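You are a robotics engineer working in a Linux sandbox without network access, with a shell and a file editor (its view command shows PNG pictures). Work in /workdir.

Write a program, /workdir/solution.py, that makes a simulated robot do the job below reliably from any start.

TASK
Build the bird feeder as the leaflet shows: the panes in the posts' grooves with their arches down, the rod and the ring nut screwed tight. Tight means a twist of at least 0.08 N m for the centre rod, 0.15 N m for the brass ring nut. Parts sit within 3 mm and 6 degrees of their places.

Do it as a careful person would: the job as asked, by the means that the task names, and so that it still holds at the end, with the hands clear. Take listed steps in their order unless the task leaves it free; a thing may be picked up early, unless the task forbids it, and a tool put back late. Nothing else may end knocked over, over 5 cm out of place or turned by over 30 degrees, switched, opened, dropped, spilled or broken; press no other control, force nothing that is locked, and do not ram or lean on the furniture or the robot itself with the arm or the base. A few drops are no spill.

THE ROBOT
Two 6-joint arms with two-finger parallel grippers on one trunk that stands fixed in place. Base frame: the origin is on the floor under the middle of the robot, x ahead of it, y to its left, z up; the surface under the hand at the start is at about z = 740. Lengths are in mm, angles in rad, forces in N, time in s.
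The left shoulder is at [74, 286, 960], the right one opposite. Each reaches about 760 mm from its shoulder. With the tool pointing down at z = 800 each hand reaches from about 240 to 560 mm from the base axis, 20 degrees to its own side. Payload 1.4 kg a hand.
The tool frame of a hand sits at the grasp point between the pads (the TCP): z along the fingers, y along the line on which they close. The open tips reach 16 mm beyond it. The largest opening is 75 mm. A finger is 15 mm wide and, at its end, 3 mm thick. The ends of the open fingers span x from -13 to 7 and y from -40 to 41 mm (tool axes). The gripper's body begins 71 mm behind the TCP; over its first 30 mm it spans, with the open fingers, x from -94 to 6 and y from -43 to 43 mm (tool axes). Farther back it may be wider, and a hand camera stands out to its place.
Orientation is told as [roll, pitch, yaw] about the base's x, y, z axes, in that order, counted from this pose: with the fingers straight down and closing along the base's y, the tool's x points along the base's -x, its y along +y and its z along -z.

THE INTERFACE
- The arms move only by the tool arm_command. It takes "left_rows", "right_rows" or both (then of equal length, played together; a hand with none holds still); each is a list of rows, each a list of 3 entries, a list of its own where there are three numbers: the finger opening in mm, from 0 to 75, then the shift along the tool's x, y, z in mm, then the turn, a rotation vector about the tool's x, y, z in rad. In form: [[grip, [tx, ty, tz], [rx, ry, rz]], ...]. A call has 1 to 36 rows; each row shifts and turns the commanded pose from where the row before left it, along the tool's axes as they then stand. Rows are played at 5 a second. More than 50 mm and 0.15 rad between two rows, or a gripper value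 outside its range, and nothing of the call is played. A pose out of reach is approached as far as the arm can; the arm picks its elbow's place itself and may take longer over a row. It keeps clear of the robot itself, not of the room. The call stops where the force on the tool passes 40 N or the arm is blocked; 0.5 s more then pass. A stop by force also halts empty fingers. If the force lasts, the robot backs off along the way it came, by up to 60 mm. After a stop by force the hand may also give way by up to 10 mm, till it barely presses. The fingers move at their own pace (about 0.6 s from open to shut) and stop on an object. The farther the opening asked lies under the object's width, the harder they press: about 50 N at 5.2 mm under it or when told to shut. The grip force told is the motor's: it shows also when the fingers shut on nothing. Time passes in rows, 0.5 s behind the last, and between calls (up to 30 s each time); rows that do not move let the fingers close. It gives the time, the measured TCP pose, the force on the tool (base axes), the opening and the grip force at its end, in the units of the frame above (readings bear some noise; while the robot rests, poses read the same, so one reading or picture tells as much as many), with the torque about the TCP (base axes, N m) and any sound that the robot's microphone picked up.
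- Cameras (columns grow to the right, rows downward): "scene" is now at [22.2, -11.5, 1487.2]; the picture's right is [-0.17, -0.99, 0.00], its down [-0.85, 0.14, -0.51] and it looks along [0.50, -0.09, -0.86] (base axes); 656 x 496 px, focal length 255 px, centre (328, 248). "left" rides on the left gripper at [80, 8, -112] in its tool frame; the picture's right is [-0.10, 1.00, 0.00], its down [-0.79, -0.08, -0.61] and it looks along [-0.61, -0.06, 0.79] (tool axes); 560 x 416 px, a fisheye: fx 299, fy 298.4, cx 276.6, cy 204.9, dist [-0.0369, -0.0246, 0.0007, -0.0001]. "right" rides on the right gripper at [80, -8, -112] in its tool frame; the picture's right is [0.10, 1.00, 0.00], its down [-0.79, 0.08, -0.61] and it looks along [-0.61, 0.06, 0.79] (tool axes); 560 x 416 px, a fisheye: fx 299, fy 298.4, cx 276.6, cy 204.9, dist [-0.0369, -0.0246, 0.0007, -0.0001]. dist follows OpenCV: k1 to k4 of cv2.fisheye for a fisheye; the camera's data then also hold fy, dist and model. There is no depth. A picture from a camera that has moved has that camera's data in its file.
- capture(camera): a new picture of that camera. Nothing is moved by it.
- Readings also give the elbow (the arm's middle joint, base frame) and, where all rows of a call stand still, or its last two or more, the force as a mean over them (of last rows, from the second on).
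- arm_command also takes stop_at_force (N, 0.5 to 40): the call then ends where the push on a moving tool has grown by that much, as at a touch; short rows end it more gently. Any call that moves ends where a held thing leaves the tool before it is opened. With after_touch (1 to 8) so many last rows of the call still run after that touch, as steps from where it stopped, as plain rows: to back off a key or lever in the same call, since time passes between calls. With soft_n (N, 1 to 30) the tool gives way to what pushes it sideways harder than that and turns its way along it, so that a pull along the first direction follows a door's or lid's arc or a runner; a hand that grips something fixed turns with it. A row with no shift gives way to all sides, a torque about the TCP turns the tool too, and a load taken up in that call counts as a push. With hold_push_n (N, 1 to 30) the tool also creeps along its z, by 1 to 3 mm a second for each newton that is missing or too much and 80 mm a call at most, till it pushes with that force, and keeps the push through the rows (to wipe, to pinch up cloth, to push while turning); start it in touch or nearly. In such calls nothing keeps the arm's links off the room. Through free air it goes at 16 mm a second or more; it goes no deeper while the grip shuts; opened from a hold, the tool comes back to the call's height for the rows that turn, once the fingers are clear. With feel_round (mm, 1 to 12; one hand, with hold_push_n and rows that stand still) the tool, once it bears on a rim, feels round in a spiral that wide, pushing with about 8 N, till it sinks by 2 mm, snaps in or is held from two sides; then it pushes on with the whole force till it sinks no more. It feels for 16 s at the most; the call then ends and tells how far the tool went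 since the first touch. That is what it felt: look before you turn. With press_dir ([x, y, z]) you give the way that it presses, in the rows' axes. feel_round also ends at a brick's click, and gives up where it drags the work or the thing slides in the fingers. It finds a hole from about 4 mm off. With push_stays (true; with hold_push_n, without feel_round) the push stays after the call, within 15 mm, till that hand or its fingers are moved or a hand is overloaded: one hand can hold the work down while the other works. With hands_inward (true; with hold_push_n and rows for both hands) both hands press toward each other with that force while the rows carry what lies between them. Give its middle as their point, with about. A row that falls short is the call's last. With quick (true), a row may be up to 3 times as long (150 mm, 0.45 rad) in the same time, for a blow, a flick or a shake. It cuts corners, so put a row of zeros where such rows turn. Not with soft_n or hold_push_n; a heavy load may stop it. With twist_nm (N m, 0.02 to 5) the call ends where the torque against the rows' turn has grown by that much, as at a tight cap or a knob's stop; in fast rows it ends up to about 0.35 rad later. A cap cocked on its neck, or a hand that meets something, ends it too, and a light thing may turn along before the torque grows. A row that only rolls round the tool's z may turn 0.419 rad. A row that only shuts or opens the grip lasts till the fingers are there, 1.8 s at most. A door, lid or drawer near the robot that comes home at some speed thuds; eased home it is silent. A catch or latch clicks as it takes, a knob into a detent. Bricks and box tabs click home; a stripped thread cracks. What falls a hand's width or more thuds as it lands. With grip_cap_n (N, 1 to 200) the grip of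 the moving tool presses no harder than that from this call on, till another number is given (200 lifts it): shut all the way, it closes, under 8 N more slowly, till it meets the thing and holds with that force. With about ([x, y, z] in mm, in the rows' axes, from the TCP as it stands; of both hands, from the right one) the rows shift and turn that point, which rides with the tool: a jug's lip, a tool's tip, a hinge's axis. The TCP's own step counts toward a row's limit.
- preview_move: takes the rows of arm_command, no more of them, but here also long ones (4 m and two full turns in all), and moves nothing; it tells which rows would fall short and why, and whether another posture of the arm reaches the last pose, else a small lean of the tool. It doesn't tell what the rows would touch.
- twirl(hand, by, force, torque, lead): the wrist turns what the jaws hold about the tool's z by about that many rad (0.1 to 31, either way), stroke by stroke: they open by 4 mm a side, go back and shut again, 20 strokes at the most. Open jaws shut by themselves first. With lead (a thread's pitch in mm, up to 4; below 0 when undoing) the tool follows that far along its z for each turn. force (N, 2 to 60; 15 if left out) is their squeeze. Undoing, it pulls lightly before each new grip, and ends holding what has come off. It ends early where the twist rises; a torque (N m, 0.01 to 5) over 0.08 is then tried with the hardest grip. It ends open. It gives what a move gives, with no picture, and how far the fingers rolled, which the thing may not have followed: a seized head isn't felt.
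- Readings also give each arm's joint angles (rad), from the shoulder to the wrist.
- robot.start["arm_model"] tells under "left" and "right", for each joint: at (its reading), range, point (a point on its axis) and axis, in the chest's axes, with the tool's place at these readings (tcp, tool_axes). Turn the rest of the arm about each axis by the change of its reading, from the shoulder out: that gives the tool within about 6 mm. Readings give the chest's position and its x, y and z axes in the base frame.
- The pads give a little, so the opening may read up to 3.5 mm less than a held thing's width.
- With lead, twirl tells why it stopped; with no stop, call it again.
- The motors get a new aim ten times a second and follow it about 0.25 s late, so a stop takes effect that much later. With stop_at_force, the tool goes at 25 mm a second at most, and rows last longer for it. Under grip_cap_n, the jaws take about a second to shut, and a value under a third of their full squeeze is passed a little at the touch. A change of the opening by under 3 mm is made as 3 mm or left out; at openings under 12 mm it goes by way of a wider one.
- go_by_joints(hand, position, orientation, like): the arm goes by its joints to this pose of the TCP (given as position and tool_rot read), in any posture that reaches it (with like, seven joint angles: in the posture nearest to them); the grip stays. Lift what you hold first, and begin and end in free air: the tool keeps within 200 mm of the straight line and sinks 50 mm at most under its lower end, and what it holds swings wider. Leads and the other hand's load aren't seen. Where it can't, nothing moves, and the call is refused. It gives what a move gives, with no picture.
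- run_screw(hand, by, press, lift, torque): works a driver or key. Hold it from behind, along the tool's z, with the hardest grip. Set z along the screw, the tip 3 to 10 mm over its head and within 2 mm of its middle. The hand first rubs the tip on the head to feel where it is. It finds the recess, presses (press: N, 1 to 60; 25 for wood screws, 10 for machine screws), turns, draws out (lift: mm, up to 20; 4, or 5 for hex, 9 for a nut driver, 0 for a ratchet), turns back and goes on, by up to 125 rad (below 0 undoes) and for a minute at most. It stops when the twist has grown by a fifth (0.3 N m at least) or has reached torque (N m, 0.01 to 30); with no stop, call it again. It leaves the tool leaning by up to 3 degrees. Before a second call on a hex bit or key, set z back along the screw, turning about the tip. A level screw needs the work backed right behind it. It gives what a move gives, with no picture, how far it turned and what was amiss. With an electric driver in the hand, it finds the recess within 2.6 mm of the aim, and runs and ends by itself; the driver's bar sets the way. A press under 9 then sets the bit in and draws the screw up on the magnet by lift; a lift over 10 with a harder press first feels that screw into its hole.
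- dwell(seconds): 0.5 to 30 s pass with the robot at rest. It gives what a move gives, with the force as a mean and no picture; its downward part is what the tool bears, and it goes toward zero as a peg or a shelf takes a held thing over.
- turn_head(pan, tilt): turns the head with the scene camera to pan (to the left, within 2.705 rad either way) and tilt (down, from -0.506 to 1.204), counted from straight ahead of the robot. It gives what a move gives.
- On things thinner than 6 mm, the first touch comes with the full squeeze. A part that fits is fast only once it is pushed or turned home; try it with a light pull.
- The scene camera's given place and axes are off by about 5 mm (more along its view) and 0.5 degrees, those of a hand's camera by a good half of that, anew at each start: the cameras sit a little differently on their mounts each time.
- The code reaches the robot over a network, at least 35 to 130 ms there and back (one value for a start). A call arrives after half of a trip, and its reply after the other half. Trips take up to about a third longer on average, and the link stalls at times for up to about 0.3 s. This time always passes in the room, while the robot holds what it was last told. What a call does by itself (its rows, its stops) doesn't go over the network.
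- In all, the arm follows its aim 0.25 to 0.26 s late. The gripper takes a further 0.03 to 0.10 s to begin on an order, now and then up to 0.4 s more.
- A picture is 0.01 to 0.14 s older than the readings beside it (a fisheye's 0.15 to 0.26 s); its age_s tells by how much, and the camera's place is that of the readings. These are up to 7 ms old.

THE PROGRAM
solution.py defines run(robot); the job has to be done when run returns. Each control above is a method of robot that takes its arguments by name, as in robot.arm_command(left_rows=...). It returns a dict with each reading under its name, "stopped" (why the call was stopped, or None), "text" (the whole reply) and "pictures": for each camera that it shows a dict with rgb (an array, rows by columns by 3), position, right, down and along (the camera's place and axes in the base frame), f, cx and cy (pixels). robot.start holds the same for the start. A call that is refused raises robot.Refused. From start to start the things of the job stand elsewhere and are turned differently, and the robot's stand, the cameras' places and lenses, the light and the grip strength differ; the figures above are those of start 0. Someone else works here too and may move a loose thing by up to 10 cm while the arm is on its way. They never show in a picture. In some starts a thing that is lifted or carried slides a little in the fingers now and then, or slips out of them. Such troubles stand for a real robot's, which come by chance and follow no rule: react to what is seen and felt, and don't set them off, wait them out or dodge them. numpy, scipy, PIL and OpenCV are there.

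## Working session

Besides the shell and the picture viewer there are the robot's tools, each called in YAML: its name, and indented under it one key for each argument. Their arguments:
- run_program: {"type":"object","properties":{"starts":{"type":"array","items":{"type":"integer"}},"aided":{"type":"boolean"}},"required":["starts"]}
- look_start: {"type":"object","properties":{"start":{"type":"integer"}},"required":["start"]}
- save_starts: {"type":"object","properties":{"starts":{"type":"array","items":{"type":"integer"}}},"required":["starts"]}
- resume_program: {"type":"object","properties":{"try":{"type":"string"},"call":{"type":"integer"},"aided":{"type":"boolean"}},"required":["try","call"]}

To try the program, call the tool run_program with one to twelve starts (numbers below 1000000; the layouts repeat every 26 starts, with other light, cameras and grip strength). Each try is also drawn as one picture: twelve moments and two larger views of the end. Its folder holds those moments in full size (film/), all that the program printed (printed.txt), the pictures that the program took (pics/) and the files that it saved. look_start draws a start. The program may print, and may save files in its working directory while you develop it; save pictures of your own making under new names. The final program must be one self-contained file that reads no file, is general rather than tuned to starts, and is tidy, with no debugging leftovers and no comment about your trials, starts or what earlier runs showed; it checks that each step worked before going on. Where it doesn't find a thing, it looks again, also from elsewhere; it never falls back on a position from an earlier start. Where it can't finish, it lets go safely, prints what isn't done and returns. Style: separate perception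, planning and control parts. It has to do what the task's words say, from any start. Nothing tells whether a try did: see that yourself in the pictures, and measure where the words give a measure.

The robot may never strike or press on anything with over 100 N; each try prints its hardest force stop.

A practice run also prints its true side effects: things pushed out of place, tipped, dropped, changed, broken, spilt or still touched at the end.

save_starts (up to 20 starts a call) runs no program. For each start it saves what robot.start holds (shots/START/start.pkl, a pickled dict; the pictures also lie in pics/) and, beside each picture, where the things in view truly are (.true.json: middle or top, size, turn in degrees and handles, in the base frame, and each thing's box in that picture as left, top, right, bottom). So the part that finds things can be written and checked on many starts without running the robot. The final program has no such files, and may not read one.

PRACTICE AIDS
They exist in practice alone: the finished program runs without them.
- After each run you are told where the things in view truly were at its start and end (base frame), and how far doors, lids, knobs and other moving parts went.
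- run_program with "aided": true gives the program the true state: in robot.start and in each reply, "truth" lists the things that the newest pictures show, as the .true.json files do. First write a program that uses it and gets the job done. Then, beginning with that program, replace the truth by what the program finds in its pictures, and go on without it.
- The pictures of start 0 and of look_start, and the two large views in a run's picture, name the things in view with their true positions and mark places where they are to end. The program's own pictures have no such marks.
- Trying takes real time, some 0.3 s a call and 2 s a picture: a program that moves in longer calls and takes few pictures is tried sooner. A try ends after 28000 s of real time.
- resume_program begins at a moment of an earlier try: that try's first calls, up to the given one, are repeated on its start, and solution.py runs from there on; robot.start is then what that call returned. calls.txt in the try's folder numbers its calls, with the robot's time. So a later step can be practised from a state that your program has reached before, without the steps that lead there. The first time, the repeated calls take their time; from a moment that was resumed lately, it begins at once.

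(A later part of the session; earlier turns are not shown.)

```bash
cd /workdir; cat tmp/g4.py; cat tmp/lg.sh; cat tmp/dev.py | head -120; grep -n "NUT\b" src/c_things.py; grep -n "Thread" -A8 src/c_things.py | head -60
```

```text
from cp import *
import glob,re
# bend at the ends of the nut's strokes, in past runs
for run in sorted(glob.glob('/workdir/runs/040_start*'))+sorted(glob.glob('/workdir/runs/038_start*')):
    run=run.split('/')[-1]; T=open(f'/workdir/runs/{run}/dev.txt').read().split('\n')
    k=[i for i,l in enumerate(T) if 'bring nut' in l]
    if not k: continue
    S=[(int(l.split()[0]),int(l.split()[3])) for l in T[k[0]:] if ' stroke ' in l]
    side=[l for l in T[k[0]:] if 'grip (0)' in l][0].split()[4]
    L=[]
    with open(f'/workdir/runs/{run}/log.pkl','rb') as f:
        while True:
            try: x=pickle.load(f); x[2].pop('pictures',None); L.append(x)
            except EOFError: break
    b=lambda i: L[i][2][side+'_joint angles'][3]-0.24
    print(run,side,' '.join('%d:%.2f/%.2f'%(n,b(c-3),b(c-2)) for c,n in S[:9]))
    if run=='040_start126':
        for c,n in S: print('  ',c,n,'%.2f %.2f %.2f'%(b(c-3),b(c-2),b(c)),np.round(L[c-3][2][side+'_position'],1),np.round(L[c-2][2][side+'_position'],1),np.round(L[c-1][2][side+'_position'],1),np.round(L[c][2][side+'_position'],1),len(L[c-2][1][side+'_rows']),np.round(L[c-2][2][side+'_force']))
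#!/bin/bash
# lg.sh RUN FROM TO [extra exclude]
awk -v a=$2 -v b=$3 '$1+0>=a && $1+0<=b' /workdir/runs/$1/dev.txt | grep -v "fit \(post rack\|pane rack\|perch block\|rod block\)\|glide off" | grep -v "${4:-XXXX}" | sed -E 's/^ *([0-9]+) +[0-9.]+ +/\1 /; s/ +/ /g; s/\[ /[/g; s/\.( |\])/\1/g' | cut -c1-120
# ---- development tail: logging, overlays, checkpoints
import traceback,json,sys
LOG=open('dev.txt','w'); DEPTH=[0]; REC=[None]
def log(*a):
    r=REC[0]; print(f'{r.n:4d} {r.t:6.1f}',' '*DEPTH[0],*a,file=LOG,flush=True)
def short(x):
    if isinstance(x,(Arm,Thing,Kind)): return x.name
    if isinstance(x,Hold): return f'{x.arm.name}{x.grasp[:3,3].round()}z{x.grasp[:3,2].round(2)}'
    if isinstance(x,np.ndarray): return str(x[:3,3].round(1)) if x.shape==(4,4) else str(x.round(2)) if x.size<=6 else f'<{len(x)}>'
    if isinstance(x,(float,np.floating)): return f'{x:.2f}'
    if isinstance(x,(tuple,list)): return '('+','.join(map(short,x))+')'
    if isinstance(x,(int,str,bool,np.bool_,type(None))): return str(x)
    return '.'
def traced(cls,name,after=None):
    f=getattr(cls,name)
    def g(self,*a,**k):
        log(name,*map(short,a)); DEPTH[0]+=1
        try: r=f(self,*a,**k)
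        except Trouble as e:
            if not getattr(e,'told',0): log('TROUBLE',e); e.told=1
            raise
        except Exception as e:
            if not getattr(e,'told',0): log('BUG',traceback.format_exc()); print('BUG',repr(e)); e.told=1
            raise
        finally: DEPTH[0]-=1
        if after: after(self,r,*a)
        return r
    g.__name__=name; setattr(cls,name,g)
os.makedirs('dv',exist_ok=True)
def flush_view():
    if not CUR: return
    im,n=CUR.pop(); cv2.imwrite(f'dv/{n:04d}.jpg',im,[cv2.IMWRITE_JPEG_QUALITY,88])
CUR=[]
_look=Driver.look
def look(self,name):
    flush_view(); v=_look(self,name); im=cv2.resize(v.rgb.astype(np.uint8)[:,:,::-1],None,fx=1.5,fy=1.5,interpolation=cv2.INTER_CUBIC); CUR.append((im,REC[0].n)); return v
Driver.look=look
_try=World.try_fit
def try_fit(self,view,thing,extra=0.,start=None):
    r=_try(self,view,thing,extra,start)
    if REC[0].n and not QUIET:
        old=thing.t; d=r.result[3]; thing.t=old@step(d); tr=Trace(view,thing,self.blinds()); tr.search(2)
        if r.count>(40 if thing.kind.shape.colour=='wood' else 0):
            log(f' fit{"+" if np.ndim(extra) else ""} {thing.name} {"S" if view.node is self.head_camera else "L" if view.node is self.left.camera else "R"} n{r.count} sh{r.share:.2f}/{r.fair:.2f} su{r.surprise:.0f} d{d[:3].round(1)}{(d[3:]*1000).round()}')
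        if CUR:
            for u,o in zip(tr.pixels,(np.abs(tr.misfit())<1)&(tr.strength>0)): cv2.circle(CUR[0][0],tuple(np.rint(((u+.5)*1.5-.5)*16).astype(int)),12,((0,255,0) if r.share>.45 else (0,255,255)) if o else (0,0,255),-1,cv2.LINE_AA,4)
        thing.t=old
    return r
World.try_fit=try_fit
QUIET=[]; _rival=World.rival
def rival(self,view,thing,poses):
    QUIET.append(1)
    try: r=_rival(self,view,thing,poses)
    finally: QUIET.pop()
    if r[0]>5: log(' rival',thing.name,round(r[0]),offset(thing.t,r[1]).round(2))
    return r
World.rival=rival
def globs():
    g={}
    for k,v in globals().items():
        if isinstance(v,Kind): g[id(v)]=(k,); g[id(v.shape)]=(k,'shape')
    for k,v in SEATS.items():
        for i,s in enumerate(v): g[id(s)]=(g[id(k)][0],i)
    return g
def save(job,tag):
    g=globs(); g[id(job.driver.robot)]=('robot',)
    class P(pickle.Pickler):
        def persistent_id(s,o):
            if isinstance(o,type) and o.__module__==Job.__module__: return ('cls',o.__name__)
            return g.get(id(o))
    r=job.driver.reply; job.driver.reply=None
    with open(f'cp{REC[0].n:04d}.pkl','wb') as f: P(f).dump(job)
    job.driver.reply=r; log('CHECKPOINT',tag)
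_insist=Job.insist
def insist(self,action,*a):
    n=sum(t.seat is not None for t in self.world.things); k=self.due()[:1] if action.__name__=='advance' else a
    _insist(self,action,*a); save(self,k[0].name if k else 'step')
Job.insist=insist
def upgrade(job):
    W=job.world; W.__dict__.setdefault('refuted',[]); W.plate.shape=plate_shape()
    for a in W.arms: a.__dict__.setdefault('pinch',a.gap)
    for t in W.things: t.__dict__.setdefault("astray",False); t.__dict__.setdefault("started",False); t.__dict__.setdefault("misses",0)
    W.__dict__.setdefault('knocks',[]); job.__dict__.setdefault('misfits',0); job.__dict__.setdefault('put_off',collections.Counter())
    if W.sides is not None: W.zones[0].shape=zone_shape((300,W.sides[0]-VERGE,TABLE),(1200,-1500,950))
    job.hands.__dict__.setdefault('misses',collections.Counter())
    return job
def restore(path,robot):
    class U(pickle.Unpickler):
        def persistent_load(s,k):
            if k[0]=='robot': return robot
            if k[0]=='cls': return globals()[k[1]]
            o=globals()[k[0]]
            return o if len(k)==1 else o.shape if k[1]=='shape' else SEATS[o][k[1]]
    return U(open(path,'rb')).load()
def st(arm,d): return f'{arm.name} tcp{arm.tool.world()[:3,3].round(1)} gap{arm.gap:.1f}'
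def err(s): h=s.height(); e=s.error(h); return f'h {h:.1f} err{e[:2].round(2)}{(e[3:]*1000).round()} bias{s.bias[:3].round(1)}'
for n in 'search find track_down close_on take hand_over draw put_down drag let_go set_upright pull_out'.split(): traced(Hands,n)
for n in 'approach align probe stir descend run_in_grooves sound leave'.split(): traced(Fitter,n,lambda s,r,*a: log(' ->',short(r),err(s)))
for n in 'start tighten'.split(): traced(Screwer,n)
_stroke=Screwer.stroke
def stroke(self,hold,postures):
    r=_stroke(self,hold,postures); log('stroke',len(postures),'twist',round(r,3),'base yaw',round(yaw_of(self.world.base.t),3),'z',round(self.thing.t[2,3]-self.seat[2,3],1)); return r
Screwer.stroke=stroke
for n in 'begin place_base bring install review advance'.split(): traced(Job,n)
_glide=Driver.glide
def glide(self,arm,goal,*a,**k):
    _glide(self,arm,goal,*a,**k); t=arm.tool.world(); log(' glide off',(t[:3,3]-goal[:3,3]).round(1),(rotvec(t[:3,:3]@goal[:3,:3].T)*1000).round())
Driver.glide=glide
_grip=Driver.grip
def grip(self,arm,*a,**k):
    M=self.reply and self.reply[arm.name+'_moment']; w=arm.tool.world(); _grip(self,arm,*a,**k); log(' grip',short(a),st(arm,self),'F',self.reply[arm.name+'_grip_force'],'M',M and M[2],self.reply[arm.name+'_moment'][2],'spring',round(-rotvec(arm.tool.world()[:3,:3]@w[:3,:3].T)[2]*10,2))
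Driver.grip=grip
_likely=likely_poses
def likely_poses(world,shots,thing,rng):
    tr=_likely(world,shots,thing,rng); m,sh,t=tr[0]; r=REC[0]
    lead=m-max([o for o,_,e in tr if np.greater(thing.kind.apart(t,e),(6,.3)).any()],default=0)
    log(' LIKELY',thing.name,len(shots),'shots share %.2f merit %.0f lead %.0f'%(sh,m,lead),carry(t,thing.shape.middle).round(),t[2,:3].round(2))
    ims=[]
    for s in shots:
        im=s.view.rgb[...,::-1].astype(np.uint8); im=cv2.resize(im,None,fx=1.4,fy=1.4,interpolation=cv2.INTER_CUBIC)
321:NUT = Kind("nut", nut_shape(), 2, rests=[LYING, UPRIGHT])
322:NUT.fits([TIP - RIDGE - WASHER_HEIGHT], (0.5, 0.5), mate=ROD)
323:NUT.screws(5.0, Thread(from_above(22.5), 25, 0.15))
324:NUT.pinch((0, 0, 9), Y, -Z, 25, 10, fan(2.4))
325:NUT.pinch((0, 0, 33), Y, -Z, 4.4, 4, fan(1.6))
327:    NUT.pinch((0, 0, 9), rot(Z * roll) @ X, -Z, 25, 10, fan(2.4), abs(roll))
328:    NUT.pinch((0, 0, 9), rot(Z * roll) @ X, rot(Z * roll) @ Y, 25, 12.5, fan(1.0), 0.5 + abs(roll))
330:    NUT.pinch((0, 0, 22), side * Z, Y, 44, 13, fan(1.0), 1.5)
355:         NUT: [shift(0, 0, RIDGE + WASHER_HEIGHT)]}
169:Thread = collections.namedtuple("Thread", "grasp width twist")
170-
171-
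172-class Kind:
173-    """What is known of a sort of thing beforehand: its shape, how it may lie, and how it may be gripped.
174-
175-    folds tells in how many steps round its z it looks the same (0: in any). A rest is a pose in which it stays on the
176-    table, and the turn after which that looks the same; the first is the usual one. The twins are the turns, end over
177-    end and in so many rolls round its z, after which its outline is much the same.
--
248:ROD.screws(5.0, Thread(from_above(148), 14, 0.08))
249-for height, extra in ((146, 0), (115, 0.1), (80, 0.2), (40, 0.6)):
250-    ROD.pinch((0, 0, height), X, -Z, 14, 2 if height > 100 else 12, fan(1.6), extra)
251-ROD.costs += 1.5 * np.arccos(-ROD.grasps[:, 2, 2])
252-
253-CONE = Kind("cone", cone_shape(), 0, rests=[UPRIGHT, 2.03])
254-CONE.fits([ROD_LENGTH], (1.0, 1.0), mate=ROD, entry=ROD_LENGTH + ROD_STUD, fall=15.0)
255-CONE.pinch((0, 0, 31), X, -Z, 26, 10, fan(1.5, 0.15))
256-CONE.pinch((0, 0, 33), X, -Z, 26, 12.5, fan(1.2, 0.15), 0.8)
--
323:NUT.screws(5.0, Thread(from_above(22.5), 25, 0.15))
324-NUT.pinch((0, 0, 9), Y, -Z, 25, 10, fan(2.4))
325-NUT.pinch((0, 0, 33), Y, -Z, 4.4, 4, fan(1.6))
326-for roll in (-0.35, 0, 0.35):
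327-    NUT.pinch((0, 0, 9), rot(Z * roll) @ X, -Z, 25, 10, fan(2.4), abs(roll))
328-    NUT.pinch((0, 0, 9), rot(Z * roll) @ X, rot(Z * roll) @ Y, 25, 12.5, fan(1.0), 0.5 + abs(roll))
329-for side in SIDES:
330-    NUT.pinch((0, 0, 22), side * Z, Y, 44, 13, fan(1.0), 1.5)
331-
```

```bash
cd /workdir; grep -n "tighten\|stroke\|centre\|Trying" runs/040_start126/printed.txt | tail -70 | cut -c1-220
```

```text
1:Trying again: the right arm stopped: out of reach
2:Trying again: the fingers shut to 47 mm on the nut
3:Trying again: the fingers shut to 47 mm on the nut
4:Trying again: the nut doesn't come onto its line
5:Trying again: the right arm stopped: out of reach
12:Trying again: no cup is to be found
13:Trying again: the nut isn't where it was
14:Trying again: the perch isn't where it was
15:Trying again: the perch isn't where it was
16:Trying again: the cup isn't where it was
17:Trying again: the perch isn't where it was
```

```bash
cd /workdir/tmp; N=$(grep -n "bring nut" ../runs/040_start126/dev.txt | head -1 | cut -d: -f2 | awk '{print $1}'); echo $N; grep -n "tighten" ../runs/040_start126/dev.txt | head; M=$(grep "tighten" ../runs/040_start126/dev.txt | sed -n 2p | awk '{print $1}'); ./lg.sh 040_start126 $M $((M+200)) "grip" | head -190
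```

```text
867
146:  87  173.8    tighten
2108: 916 1720.4    tighten
2235:1050 1947.9    tighten
916 tighten
916 READY parks right
920 fit roof R n99 sh0.94/0.91 su8 d[0.4 -0.9 -0.5][0 0 1]
920 fit nut R n47 sh0.47/0.47 su1 d[0.2 0.5 -0.2][-3 1 5]
925 stroke 19 twist 0.092 base yaw -0.001 z 6.4
926 fit roof R n91 sh0.94/0.91 su70 d[-1.4 1.8 -0 ][-1 2 -21]
926 fit nut R n67 sh0.64/0.66 su8 d[-1.9 -0.6 0.9][-3 -2 6]
931 stroke 16 twist 0.017 base yaw -0.002 z 6.7
932 fit roof R n96 sh0.93/0.90 su78 d[-1.6 2 0 ][-1 2 -22]
932 fit nut R n46 sh0.58/0.57 su3 d[0.3 -0.6 0.5][3 0 12]
936 stroke 15 twist 0.025 base yaw -0.002 z 6.7
937 fit roof R n91 sh0.93/0.90 su69 d[-1.4 1.8 0 ][-1 2 -21]
937 fit nut R n60 sh0.58/0.57 su1 d[0.1 -0.3 0.6][2 1 -18]
942 stroke 15 twist 0.032 base yaw -0.002 z 6.8
943 fit roof R n91 sh0.93/0.90 su65 d[-1.4 1.8 0.1][-1 1 -20]
943 fit nut R n62 sh0.54/0.55 su1 d[0.1 0.2 0.3][1 2 -7]
947 stroke 13 twist 0.048 base yaw -0.002 z 6.8
948 fit roof R n97 sh0.92/0.89 su77 d[-1.5 2 0.1][-1 2 -22]
948 fit nut R n47 sh0.60/0.57 su1 d[-0.2 0.3 -0.1][-0 -1 26]
953 stroke 14 twist 0.028 base yaw -0.002 z 6.6
954 fit roof R n90 sh0.82/0.80 su57 d[-1.3 1.7 0.1][-1 3 -19]
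954 fit nut R n60 sh0.55/0.56 su1 d[0 0.3 0.1][-1 1 -8]
958 stroke 14 twist 0.009 base yaw -0.002 z 6.5
959 fit roof R n91 sh0.92/0.89 su65 d[-1.3 1.9 -0.1][-1 2 -20]
959 fit nut R n62 sh0.51/0.53 su0 d[-0.2 0.1 0.2][-1 -2 -16]
963 stroke 18 twist 0.024 base yaw -0.003 z 6.4
964 fit roof R n95 sh0.91/0.88 su74 d[-1.5 2 0.2][-1 2 -21]
964 fit nut R n46 sh0.60/0.60 su1 d[-0.2 -0.1 -0 ][2 -0 -8]
968 stroke 17 twist 0.034 base yaw -0.003 z 6.1
969 fit roof R n87 sh0.90/0.88 su69 d[-1.3 1.8 -0.1][-1 2 -21]
969 fit nut R n66 sh0.62/0.64 su1 d[-0.1 0 -0.5][1 -0 -10]
973 stroke 17 twist 0.065 base yaw -0.003 z 5.6
974 fit roof R n92 sh0.84/0.81 su67 d[-1.4 1.9 -0.1][-1 2 -20]
974 fit nut R n48 sh0.50/0.51 su1 d[0.2 0 0.6][-0 1 15]
978 stroke 15 twist 0.032 base yaw -0.003 z 5.7
979 fit roof R n90 sh0.89/0.86 su70 d[-1.5 1.9 0 ][-1 2 -21]
979 fit nut R n56 sh0.55/0.55 su1 d[-0 0.2 0.3][-1 -0 16]
983 stroke 14 twist 0.005 base yaw -0.003 z 5.6
984 fit roof R n88 sh0.90/0.88 su70 d[-1.5 1.9 -0 ][-1 2 -21]
984 fit nut R n67 sh0.60/0.62 su0 d[-0.2 0 -0 ][-0 -1 12]
988 stroke 14 twist 0.015 base yaw -0.003 z 5.4
989 fit roof R n92 sh0.92/0.89 su72 d[-1.4 2 0.2][-1 2 -21]
989 fit nut R n45 sh0.53/0.57 su0 d[-0.2 -0 -0 ][1 -1 30]
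994 stroke 15 twist -0.02 base yaw -0.003 z 5.2
995 fit roof R n89 sh0.85/0.83 su68 d[-1.4 1.8 0.3][-1 3 -21]
995 fit nut R n58 sh0.53/0.55 su1 d[-0.1 -0.2 0.3][2 0 9]
999 stroke 19 twist 0.024 base yaw -0.003 z 5.1
1000 fit roof R n91 sh0.13/0.14 su1 d[-0.1 0.3 0.4][-0 -0 -0]
1000 fit nut R n57 sh0.32/0.33 su1 d[0 -0.1 -0.2][0 0 -152]
1004 stroke 18 twist 0.011 base yaw -0.003 z 4.9
1005 fit roof R n90 sh0.11/0.12 su0 d[-0 -0.1 0.4][0 1 -1]
1005 fit nut R n53 sh0.37/0.42 su5 d[-0.7 0.8 -0.1][-2 -2 -129]
1010 stroke 17 twist 0.069 base yaw -0.003 z 4.6
1011 fit roof R n86 sh0.05/0.06 su0 d[0 0 -0][0 0 -0]
1011 fit nut R n61 sh0.25/0.25 su5 d[-0.8 -0.5 -0.3][1 -2 -327]
1015 stroke 16 twist 0.076 base yaw -0.003 z 4.4
1016 fit roof R n91 sh0.11/0.12 su1 d[-0.2 -0 0.5][0 0 -0]
1016 fit nut R n46 sh0.35/0.38 su3 d[0.4 -0.5 0.5][1 1 -68]
1020 stroke 15 twist 0.067 base yaw -0.003 z 4.2
1021 fit roof R n87 sh0.12/0.12 su2 d[-0.3 0.3 0.3][-0 0 -0]
1021 fit nut R n60 sh0.33/0.33 su9 d[1.1 -0.9 -0.2][3 3 -125]
1026 stroke 15 twist 0.018 base yaw -0.003 z 4.0
1027 fit roof R n88 sh0.10/0.10 su1 d[-0.2 0.2 0.2][0 -0 1]
1027 fit nut R n60 sh0.32/0.33 su14 d[1.4 1 -0.4][-3 4 -313]
1032 stroke 15 twist 0.052 base yaw -0.003 z 3.8
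1033 fit roof R n94 sh0.14/0.14 su3 d[0.2 1 0.5][2 -1 1]
1033 fit nut R n47 sh0.43/0.43 su16 d[0 2.3 -0.1][-3 0 -327]
1037 stroke 20 twist 0.03 base yaw -0.003 z 3.6
1038 fit roof R n89 sh0.09/0.10 su0 d[-0.1 0.2 0.2][0 0 -0]
1038 fit nut R n61 sh0.18/0.17 su2 d[0.5 0 -1 ][-0 0 333]
1044 stroke 19 twist 0.115 base yaw -0.003 z 3.3
1045 fit roof R n97 sh0.04/0.04 su1 d[-0.5 0 0.1][0 1 -0]
1045 fit nut R n46 sh0.12/0.12 su1 d[0 0.3 -0.4][-1 0 148]
1048 let_go right 25 22.00
1050 TROUBLE the fingers shut to 47 mm on the nut
1050 SAY Trying again: the fingers shut to 47 mm on the nut
1050 advance
1050 install (nut)
1050 tighten
1052 fit roof R n90 sh0.05/0.06 su0 d[-0 0 0][0 0 -0]
1052 fit nut R n45 sh0.20/0.19 su14 d[-0.9 -3.4 0.1][0 -0 0]
1055 let_go right 25 22.00
1057 TROUBLE the fingers shut to 47 mm on the nut
1057 SAY Trying again: the fingers shut to 47 mm on the nut
1057 advance
1057 find nut
1059 track_down nut
1061 fit base L n106 sh0.17/0.17 su2 d[-1.1 1.5 -0.5][3 2 1]
1061 fit+ base L n103 sh0.23/0.21 su5 d[-3.6 6.5 -0.2][1 1 -36]
1061 fit+ base L n102 sh0.75/0.64 su20 d[-9.3 20.9 3.7][20 5 -153]
1061 fit roof L n117 sh0.02/0.02 su1 d[-0.8 0 -0.2][0 1 -0]
1063 fit+ base L n42 sh0.71/0.70 su16 d[-7.7 17.5 9.5][-1 68 -119]
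1063 fit roof L n99 sh0.07/0.07 su0 d[-0.3 -0.3 -0 ][-0 0 0]
1063 LIKELY nut 2 shots share 0.49 merit 44 lead 9 [338 23 959] [-0.14 0.03 0.99]
1065 fit roof L n94 sh0.24/0.27 su5 d[1 1.1 0.2][2 -2 -1]
1067 fit roof L n92 sh0.06/0.06 su0 d[-0.2 -0.1 0.1][-0 0 -0]
1069 fit roof L n65 sh0.00/0.00 su0 d[0 0 0][-0 -0 0]
1069 LIKELY nut 5 shots share 0.55 merit 100 lead 197 [335 22 963] [-0.14 0.04 0.99]
1069 install (nut)
1069 bring nut ([0 0 200])
1069 track_down nut
1071 fit base L n97 sh0.11/0.14 su0 d[-0.6 -0.3 -0 ][-0 1 -0]
1071 fit+ base L n93 sh0.31/0.28 su7 d[4 10.4 -0.2][1 -1 -13]
1071 fit+ base L n93 sh0.63/0.56 su19 d[-2.5 21.8 -1.9][-19 -33 -145]
1071 fit roof L n103 sh0.04/0.04 su0 d[-0.2 -0.2 0.1][-0 0 -0]
1073 fit+ base L n43 sh0.78/0.70 su23 d[-8.9 18.2 1 ][28 16 -172]
1073 fit roof L n112 sh0.19/0.20 su9 d[-0.1 2.5 -0.8][5 1 2]
1073 LIKELY nut 2 shots share 0.56 merit 55 lead 19 [335 22 963] [0.17 -0.06 0.98]
1075 fit roof L n107 sh0.07/0.07 su0 d[0.2 -0.3 0.2][-0 -0 -0]
1077 fit roof L n90 sh0.03/0.03 su0 d[-0.1 -0 0 ][0 0 0]
1079 fit roof L n75 sh0.06/0.05 su0 d[-0.2 0 -0.2][0 1 -0]
1079 LIKELY nut 5 shots share 0.52 merit 88 lead 72 [335 22 963] [0.14 -0.08 0.99]
1079 take right[4 -0 33]z[-0.93 0 -0.36] nut
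1080 close_on right[4 -0 33]z[-0.93 0 -0.36] nut
1082 fit roof R n80 sh0.19/0.19 su5 d[0.7 1 0.3][4 -3 -0]
1082 fit nut R n76 sh0.71/0.64 su16 d[2 2.6 0 ][74 -0 24]
1088 fit roof R n84 sh0.14/0.15 su8 d[0.8 0.4 1.5][2 -3 -0]
1088 fit nut R n44 sh0.62/0.62 su1 d[-0.7 -0.5 -0 ][-8 19 -16]
1088 fit nut R n44 sh0.62/0.62 su1 d[-0.7 -0.5 -0 ][-8 19 -16]
1088 fit+ nut R n44 sh0.72/0.71 su2 d[-3.4 -0.6 1.1][-22 145 -35]
1088 approach
1090 fit roof R n86 sh0.04/0.05 su0 d[-0.4 -0.1 0.1][-0 1 0]
1090 fit nut R n47 sh0.25/0.22 su6 d[-0.1 0.5 0.1][-2 4 5]
1090 fit nut R n47 sh0.25/0.22 su6 d[-0.1 0.5 0.1][-2 4 5]
1090 fit+ nut R n45 sh0.73/0.71 su8 d[-3.7 2.1 -1.3][42 113 -25]
1090 fit nut R n48 sh0.74/0.71 su7 d[0.3 0.2 -0.5][5 -23 1]
1090 fit rod R n2 sh0.25/0.50 su0 d[0.2 -0.1 0 ][-0 -0 0]
1092 fit roof L n90 sh0.01/0.01 su0 d[-0 0.2 -0.1][0 -0 -0]
1092 fit nut L n55 sh0.72/0.74 su10 d[-2 -0.4 -4.9][1 16 1]
1092 fit nut L n55 sh0.72/0.74 su10 d[-2 -0.4 -4.9][1 16 1]
1092 fit nut L n54 sh0.72/0.75 su0 d[0 0.1 -0.1][1 -1 0]
1092 fit rod L n12 sh0.11/0.16 su0 d[-0 -0.1 0.1][-0 -0 -0]
1092 -> None h 10.1 err[28.81 9.27][38 -54 -109] bias[0 0 0]
1092 descend 28.50
1092 -> None h 10.1 err[28.81 9.27][38 -54 -109] bias[0 0 0]
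1092 align 13.50 [0 0]
1095 fit roof R n70 sh0.08/0.07 su1 d[-0.3 0.3 0.6][1 1 -0]
1095 fit nut R n44 sh0.58/0.59 su13 d[-0.2 -0 2.6][-2 -2 -1]
1095 fit nut R n44 sh0.58/0.59 su13 d[-0.2 -0 2.6][-2 -2 -1]
1095 fit+ nut R n43 sh0.80/0.79 su0 d[3.2 -0 3.3][-4 -65 5]
1095 fit nut R n43 sh0.80/0.79 su0 d[0 -0 0][-0 -0 0]
1095 fit rod R n11 sh0.29/0.42 su3 d[-0.3 -0.2 1 ][-0 0 -0]
1096 fit roof L n89 sh0.11/0.11 su0 d[0.1 0.2 0 ][-0 0 -0]
1096 fit nut L n56 sh0.82/0.85 su34 d[-2.1 -0.7 -4.1][2 -11 -3]
1096 fit nut L n56 sh0.82/0.85 su34 d[-2.1 -0.7 -4.1][2 -11 -3]
1096 fit+ nut L n57 sh0.73/0.74 su1 d[-2.4 -0.5 -4.4][0 0 -7]
1096 fit nut L n49 sh0.82/0.85 su1 d[-0.1 0.1 -0.3][-0 3 -2]
1096 fit rod L n3 sh0.22/0.38 su0 d[-0 -0 0][0 -0 -0]
1099 fit roof R n67 sh0.04/0.07 su1 d[0.7 0.3 -0 ][0 -1 -0]
1099 fit nut R n42 sh0.60/0.61 su2 d[-0.1 -0.1 0.2][-1 -0 -8]
1099 fit nut R n42 sh0.60/0.61 su2 d[-0.1 -0.1 0.2][-1 -0 -8]
1099 fit+ nut R n43 sh0.69/0.67 su1 d[6.2 -0.2 -0.4][-11 -87 2]
1099 fit nut R n42 sh0.60/0.61 su1 d[-0 -0.1 0.1][-1 -1 -5]
1099 fit rod R n6 sh0.00/0.00 su0 d[0 0 0][0 0 0]
1100 fit roof L n87 sh0.05/0.05 su0 d[-0 0 0.1][0 0 -0]
1100 fit nut L n49 sh0.45/0.49 su14 d[2 -0.9 -1.1][-0 -4 -1]
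1100 rival nut 9 [1.32 0.33 -3.97 -0 0.01 0 ]
1100 fit nut L n49 sh0.45/0.49 su14 d[2 -0.9 -1.1][-0 -4 -1]
1100 fit+ nut L n51 sh0.65/0.66 su1 d[4.8 -0.1 -2.2][11 -101 6]
1100 fit nut L n49 sh0.49/0.52 su3 d[0.6 -0 -0 ][-0 -6 -1]
1100 fit rod L n4 sh0.00/0.00 su0 d[0 0 0][0 0 0]
1105 fit roof R n68 sh0.03/0.05 su1 d[0.8 0.2 -0 ][0 -1 -0]
1105 fit nut R n42 sh0.62/0.64 su1 d[0.3 -0.1 0.1][0 -2 1]
1105 fit nut R n42 sh0.62/0.64 su1 d[0.3 -0.1 0.1][0 -2 1]
1105 fit+ nut R n44 sh0.50/0.49 su1 d[6.7 0.1 -1.4][5 -173 17]
1105 fit nut R n42 sh0.62/0.64 su1 d[0.2 -0.1 0.1][-0 -1 0]
1105 fit rod R n9 sh0.20/0.32 su1 d[0 -0.2 0.6][-0 -0 -0]
1106 fit roof L n87 sh0.04/0.04 su0 d[-0 0 0][0 0 -0]
1106 fit nut L n50 sh0.52/0.53 su9 d[0.6 -0.5 -1.7][1 -5 1]
1106 rival nut 12 [0.97 0.54 -2.65 -0 -0.01 -0 ]
1106 fit nut L n50 sh0.52/0.53 su9 d[0.6 -0.5 -1.7][1 -5 1]
1106 fit+ nut L n53 sh0.76/0.78 su0 d[2.5 0.2 -2.8][4 -76 3]
1106 fit nut L n53 sh0.78/0.80 su0 d[-0 0.1 -0 ][-1 1 1]
1106 fit rod L n2 sh0.00/0.00 su0 d[-0 0 0][0 0 -0]
1107 TROUBLE the nut doesn't come onto its line
1108 SAY Trying again: the nut doesn't come onto its line
1108 advance
1108 install (nut)
1108 bring nut ([0 0 200])
1108 approach
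1111 fit roof R n21 sh0.00/0.00 su0 d[0 0 0][-0 -0 -0]
1111 fit nut R n47 sh0.60/0.61 su8 d[0.3 0.5 1.7][9 -7 1]
1111 fit nut R n47 sh0.60/0.61 su8 d[0.3 0.5 1.7][9 -7 1]
1111 fit+ nut R n51 sh0.61/0.60 su2 d[6.3 0.4 1.2][-1 -81 32]
1111 fit nut R n46 sh0.56/0.57 su0 d[0.2 0 0.1][-0 -3 -1]
1111 fit rod R n11 sh0.06/0.07 su1 d[-0.6 0.3 -0 ][0 0 -0]
1113 fit roof L n108 sh0.10/0.10 su0 d[-0.3 0.4 -0.2][0 1 1]
1113 fit nut L n58 sh0.70/0.71 su11 d[2.2 -0.8 -4.3][6 -85 6]
1113 fit nut L n58 sh0.70/0.71 su11 d[2.2 -0.8 -4.3][6 -85 6]
1113 fit nut L n58 sh0.72/0.73 su1 d[-0 -0.5 0 ][3 -2 3]
```

```bash
cd /workdir; cat src/m_drive.py; sed -n 1,182p src/e_arm.py
```

```text
# ======================================================================================================================
# Control: playing paths as rows
# ======================================================================================================================

class Driver:
    """Moves the arms along paths of postures and keeps track of what they were last told."""

    DRAG = vec(3, 5, 2.4, 2.2, 1.5, 1) / 1000

    def __init__(self, robot, world):
        self.robot, self.world = robot, world
        self.aims = {arm: arm.q.copy() for arm in world.arms}
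        self.grips = {arm: 75.0 for arm in world.arms}
        self.reply, self.rng = robot.start, np.random.default_rng(1)

    def _rows(self, arm, postures):
        rows, before = [], self.aims[arm]
        for q in postures:
            for count in itertools.count(1):
                stops = np.linspace(before, q, count + 1)
                tools = arm.forward(stops, nominal=True)
                ways = np.array([offset(a, b) for a, b in zip(tools, tools[1:])])
                if (np.linalg.norm(ways.reshape(-1, 2, 3), axis=2) < (49.5, 0.149)).all():
                    break
            rows += [(stop, [self.grips[arm], way[:3].tolist(), way[3:].tolist()]) for stop, way in zip(stops[1:], ways)]
            before = q
        return rows

    def play(self, arm, postures, **options):
        """Plays postures, one to a row; raises Trouble if the arm was stopped or could not follow."""
        rows = self._rows(arm, postures)
        for begin in range(0, len(rows), 36):
            stops, part = zip(*rows[begin:begin + 36])
            try:
                load, self.reply = arm.held, self.robot.arm_command(**{arm.name + "_rows": list(part)}, **options)
            except self.robot.Refused as refusal:
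                raise Trouble("a move was refused: %s" % refusal) from refusal
            self.world.read(self.reply)
            self.aims[arm] = stops[-1]
            short = re.search("out of reach|would meet[^.\n]*", self.reply["text"])
            cause = self.reply["stopped"] or (short and short.group()) or (load is not arm.held and "it lost its load")
            if cause:
                self.aims[arm] = arm.q.copy()
                raise Trouble("the %s arm stopped: %s" % (arm.name, cause))

    def _finish(self, arm, postures):
        """Plays a path through free air and comes to rest; what the arm then lags beyond its friction is an offset."""
        lead = self._led(arm, postures, 1.0)[-1] - postures[-1]
        self.play(arm, np.vstack([postures, postures[-1], postures[-1]]))
        self.aims[arm] = arm.q + np.clip(self.aims[arm] - arm.q, lead - 0.6 * self.DRAG, lead + 0.6 * self.DRAG)

    def go(self, arm, goal, without=()):
        """Goes to a posture by a clear route; an arm that is stopped goes a little way back."""
        room = room_for(self.world, arm, without)
        gap = arm.gap if arm.held else max(arm.gap, self.grips[arm])
        legs = plan_route(room, arm, self.aims[arm], goal, gap, load_of(arm), self.rng)
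        rows = np.vstack([paced(arm, postures, np.clip(10 + 2.2 * clear, 12, 46)) for postures, clear in legs])
        try:
            self._finish(arm, rows)
        except Trouble:
            self.play(arm, rows[:travel(rows, arm.q).argmin()][::-1][:4])
            raise

    def _led(self, arm, postures, gain=6.0):
        """Postures to ask for so that the joints, which lag by their friction, go through the given ones."""
        steps = np.diff(np.vstack([arm.q, postures]), axis=0)
        lead, led = np.clip(self.aims[arm] - arm.q, -self.DRAG, self.DRAG), []
        for q, change in zip(postures, steps):
            lead = np.clip(lead + gain * change, -self.DRAG, self.DRAG)
            led.append(q + lead)
        return np.array(led)

    def follow(self, arm, postures, top, push=None, **options):
        """Goes along a dense path of postures, pushing with some force on what is in the way."""
        rows = self._led(arm, paced(arm, postures, top))
        if push is not None:
            rows += [arm.jacobian(q).T @ np.r_[push / 1000, 0, 0, 0] / arm.STIFFNESS for q in rows]
        self.play(arm, np.vstack([rows, rows[-1]]), **options)

    def glide(self, arm, goal, top=20.0, push=None):
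        """Takes the tool straight to a pose."""
        self.follow(arm, straight(arm, arm.tool.world(), goal), top, push)

    def glide_freely(self, arm, goal, top=20.0):
        """Glides through free air; by as much as the arm misses the pose, this move and later ones are put right."""
        for _ in range(2):
            postures = straight(arm, arm.tool.world(), goal)
            self.follow(arm, postures, top)
            self.aims[arm] = self.aims[arm] + 0.7 * (arm.q - postures[-1])
            if norm((arm.tool.world() - goal)[:3, 3]) < 4:
                return

    def sink(self, arm, tools, wind_up=0.0):
        """Goes through tool poses, one to a row, with each joint led the way it turns as the tool sinks.

        wind_up, one for each row, first sets the joints back, so that all come to the end from that side.
        """
        postures, margins = arm.inverse(tools)
        if margins.min() < -0.01:
            raise Trouble("out of the %s arm's reach" % arm.name)
        sense = np.where(np.linalg.solve(arm.jacobian(postures[-1]), np.r_[-Z, 0, 0, 0]) < -1e-4, -1, 1)
        rows = postures + sense * (self.DRAG - np.reshape(wind_up, (-1, 1)) * (self.DRAG + 0.008))
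        self.play(arm, np.vstack([rows, rows[-1]]))

    def grip(self, arm, opening, force=200.0):
        self.grips[arm] = float(np.clip(opening, 0, 75))
        self.play(arm, [self.aims[arm]], grip_cap_n=force)

    def twist(self, arm):
        """The torque that works against a hand that turns clockwise, as seen from above."""
        return self.reply[arm.name + "_moment"][2]

    def turn_head(self, pan, tilt):
        self.world.read(self.robot.turn_head(pan=pan, tilt=tilt))

    def look(self, name):
        return self.world.view(name, self.robot.capture(camera=name)["pictures"][name])


# ======================================================================================================================
# Perception: the arms, and the joint estimate of their errors and of the things' places
# ======================================================================================================================

class Arm:
    """An arm as a chain of nodes. Its readings follow the nominal chain, its true pose the calibrated one."""

    OFFSET, RISE, UPPER, FORE, WRIST, TOOL = 20.0, 41.0, 264.0, vec(-60, 0, 245), 74.0, vec(43.9, 0, 166.4)
    STIFFNESS = vec(80, 80, 80, 11, 10, 10)
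    MOST_BEND = 2.7

    def __init__(self, name, start):
        model = start["arm_model"][name]
        self.name, self.side = name, 1 if name == "left" else -1
        self.real = [i for i, (low, high) in enumerate(model["range"]) if high > low]
        self.low, self.high = np.array(model["range"])[self.real].T
        self.high[2] = self.MOST_BEND
        self.foot = np.add(model["point"][0], start["chest position"])
        self.axes = np.array([-self.side * Z, Y, Y, Y, -self.side * X, Y])
        flange = turn(X * self.side * PI / 2) @ pose(self.TOOL)
        self.nominal = [pose(self.foot), shift(self.OFFSET, 0, self.RISE), pose(Z * self.UPPER), pose(self.FORE),
                        pose(Z * self.WRIST), pose(), flange]
        limbs = {1: limb_shape(((0, 0, 0), (0, 0, self.UPPER + 20), 42)),
                 2: limb_shape(((-55, 0, -10), self.FORE, 36)),
                 3: limb_shape(((0, -36, 0), (0, 36, 0), 32), ((-92, 0, self.WRIST), (-30, 0, self.WRIST), 30),
                               ((-30, 0, 0), (-55, 0, 50), 26))}
        self.links, self.joints, parent = [], [], None
        for i in range(6):
            self.links.append(Node(self.nominal[i], parent))
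            parent = Node(pose(), self.links[-1], limbs.get(i), "arm")
            self.joints.append(parent)
        self.tool = Node(flange, parent, gripper_shape(), "gripper")
        self.fingers = [Node(pose(), self.tool, finger_shape(side), "finger") for side in (1, -1)]
        self.case = Node(pose(), self.tool, camera_shape(self.side), "camera")
        self.body = [self.joints[i] for i in limbs] + [self.tool, self.case] + self.fingers
        self.q, self.gap, self.held, self.pinch = np.zeros(6), 0.0, None, 0.0
        self.read(start)
        self.camera = Node(inv(self.reading) @ camera_pose(start["pictures"][name]), self.tool)

    def read(self, reply):
        """Takes in the readings; the joint angles come in coarse steps, and the tool's pose refines them."""
        q = np.array(reply[self.name + "_joint angles"])[self.real]
        t, jacobian = self.forward(q, nominal=True), self.jacobian(q)
        told = Rotation.from_euler("xyz", reply[self.name + "_tool_rot"]).as_matrix() @ TOOL_DOWN
        misfit = np.r_[reply[self.name + "_position"] - t[:3, 3], rotvec(told @ t[:3, :3].T)]
        weighted = jacobian.T * vec(1e-4, 1e-4, 1e-4, 1, 1, 1)
        self.q = q + np.linalg.solve(weighted @ jacobian + np.eye(6), weighted @ misfit)
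        self.gap = float(reply[self.name + "_finger_gap"])
        self.reading = self.forward(self.q, nominal=True)
        for joint, axis, angle in zip(self.joints, self.axes, self.q):
            joint.t = turn(axis * angle)
        for finger, side in zip(self.fingers, (1, -1)):
            finger.t = shift(0, side * self.gap / 2, 0)

    def frames(self, q, nominal=False):
        """The six joints' frames and the tool's, for any array of postures."""
        q = np.asarray(q, float)
        links = self.nominal if nominal else [node.t for node in self.links + [self.tool]]
        frames, t = [], np.eye(4)
        for i, axis in enumerate(self.axes):
            k = np.zeros((4, 4))
            k[:3, :3] = cross(axis, np.eye(3)).T
            angle = q[..., i, None, None]
            t = t @ links[i] @ (np.eye(4) + np.sin(angle) * k + (1 - np.cos(angle)) * (k @ k))
            frames.append(t)
        return frames + [t @ links[6]]

    def forward(self, q, nominal=False):
        return self.frames(q, nominal)[6]

    def jacobian(self, q):
        """How the TCP shifts and the tool turns, in the base's axes, for each joint."""
        frames = self.frames(q)
        axes = np.array([t[:3, :3] @ axis for t, axis in zip(frames, self.axes)])
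        return np.vstack([cross(axes, frames[6][:3, 3] - np.array(frames)[:6, :3, 3]).T, axes.T])

    def _solve(self, t):
        """The nominal chain's postures for an array of tool poses; out of reach, the elbow is straight."""
        wrist = t[..., :3, 3] - t[..., :3, :3] @ self.TOOL - self.foot
        yaw = np.arctan2(wrist[..., 1], wrist[..., 0])
        c, s = np.cos(yaw)[..., None], np.sin(yaw)[..., None]
        ahead, aside, up = c * t[..., 0, :3] + s * t[..., 1, :3], c * t[..., 1, :3] - s * t[..., 0, :3], t[..., 2, :3]
        swing = np.arccos(np.clip(-self.side * aside[..., 2], -1, 1))
        pitch = (np.arctan2(ahead[..., 2], up[..., 2]) + PI / 2) % (2 * PI) - PI / 2
        c, s = np.cos(pitch), np.sin(pitch)
        roll = np.arctan2(-(ahead[..., 0] * s + up[..., 0] * c) * np.cos(swing)
                          - self.side * aside[..., 0] * np.sin(swing), ahead[..., 0] * c - up[..., 0] * s)
        u = np.hypot(wrist[..., 0], wrist[..., 1]) - self.OFFSET - self.WRIST * s
        v = wrist[..., 2] - self.RISE - self.WRIST * c
        fore = norm(self.FORE)
        bend = np.arccos(np.clip((u * u + v * v - self.UPPER ** 2 - fore ** 2) / (2 * self.UPPER * fore), -1, 1))
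        shoulder = np.arctan2(u, v) - np.arctan2(fore * np.sin(bend), self.UPPER + fore * np.cos(bend))
        elbow = bend + math.atan2(-self.FORE[0], self.FORE[2])
        return np.stack([-self.side * yaw, shoulder, elbow, pitch - shoulder - elbow, swing, roll], -1)

    def inverse(self, t, rounds=4):
        """The postures that truly bring the tool to an array of poses, and how far each keeps from the limits."""
        t = np.asarray(t, float)
        aim = t
        for _ in range(rounds):
            q = self._solve(aim)
            error = inv_all(self.forward(q)) @ t
            aim = self.forward(q, nominal=True) @ error
        q = self._solve(aim)
        return q, self.room(q)

    def bend(self, q):
        return q[..., 2] - math.atan2(-self.FORE[0], self.FORE[2])

    def room(self, q):
        """How far postures keep from the joints' limits and from a straight elbow."""
        return np.minimum(np.minimum(q - self.low, self.high - q).min(-1), (self.bend(q) - 0.15) / 2)


class Estimate:
    """The covariance of the errors of all uncertain nodes: links, camera mounts and things."""

    def __init__(self):
        self.slots, self.covariance = {}, np.zeros((0, 0))

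    def doubt(self, node, spread, afresh=False, axes=None):
        """Adds uncertainty to a node: a spread along and round its own axes, or those of a pose in its frame."""
        if node not in self.slots:
            self.slots[node] = slice(len(self.covariance), len(self.covariance) + 6)
            self.covariance = np.pad(self.covariance, (0, 6))
        slot = self.slots[node]
        if afresh:
            self.covariance[slot] = self.covariance[:, slot] = 0
        root = (np.eye(6) if axes is None else adjoint(axes)) * spread
        self.covariance[slot, slot] += root @ root.T

    def fade(self, node, mean, keep, spread):
        """Lets a node's error, which is drawn anew from place to place, relax toward its mean."""
        slot = self.slots[node]
        node.t = between(mean, node.t, keep)
        self.covariance[slot] *= keep
        self.covariance[:, slot] *= keep
        self.doubt(node, np.multiply(spread, math.sqrt(1 - keep ** 2)))

    def _columns(self, node, reference):
        """How the errors move a node, in its own axes, as seen from a reference (None for the room)."""
        back, columns = inv(node.world()), np.zeros((6, len(self.covariance)))
        for sign, link in ((1, node), (-1, reference)):
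            while link is not None:
                if link in self.slots:
                    columns[:, self.slots[link]] += sign * adjoint(back @ link.world())
                link = link.parent
        return columns

    def spread(self, node, reference=None):
        columns = self._columns(node, reference)
        return columns @ self.covariance @ columns.T

    def learn(self, node, reference, before, change, after):
        """Takes in that a node's pose, seen from a reference, went from a covariance to another by some change."""
        goal = relative(node, reference) @ step(change)
        columns = self._columns(node, reference)
        gain = self.covariance @ columns.T @ np.linalg.inv(before)
        errors = gain @ change
        goal = goal @ step(columns @ errors - change)
        for _ in range(2):
            for each, slot in self.slots.items():
                each.t = each.t @ step(errors[slot])
            errors = gain @ offset(relative(node, reference), goal)
        self.covariance -= gain @ (before - after) @ gain.T
        self.covariance = (self.covariance + self.covariance.T) / 2

    def tell(self, node, reference, t, spread):
        """Takes in that a node has pose t in a reference's frame, with a spread along and round its own axes."""
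        before = self.spread(node, reference) + 1e-9 * np.eye(6)
        gain = before @ np.linalg.inv(before + np.diag(np.square(spread)))
        self.learn(node, reference, before, gain @ offset(relative(node, reference), t), before - gain @ before)

    def rehang(self, node, parent):
        """Hangs a node on another parent, where it is now."""
        slot, columns = self.slots[node], self._columns(node, parent)
        rows = columns @ self.covariance
        self.covariance[slot], self.covariance[:, slot] = rows, rows.T
        self.covariance[slot, slot] = rows @ columns.T
        node.t, node.parent = relative(node, parent), parent
```

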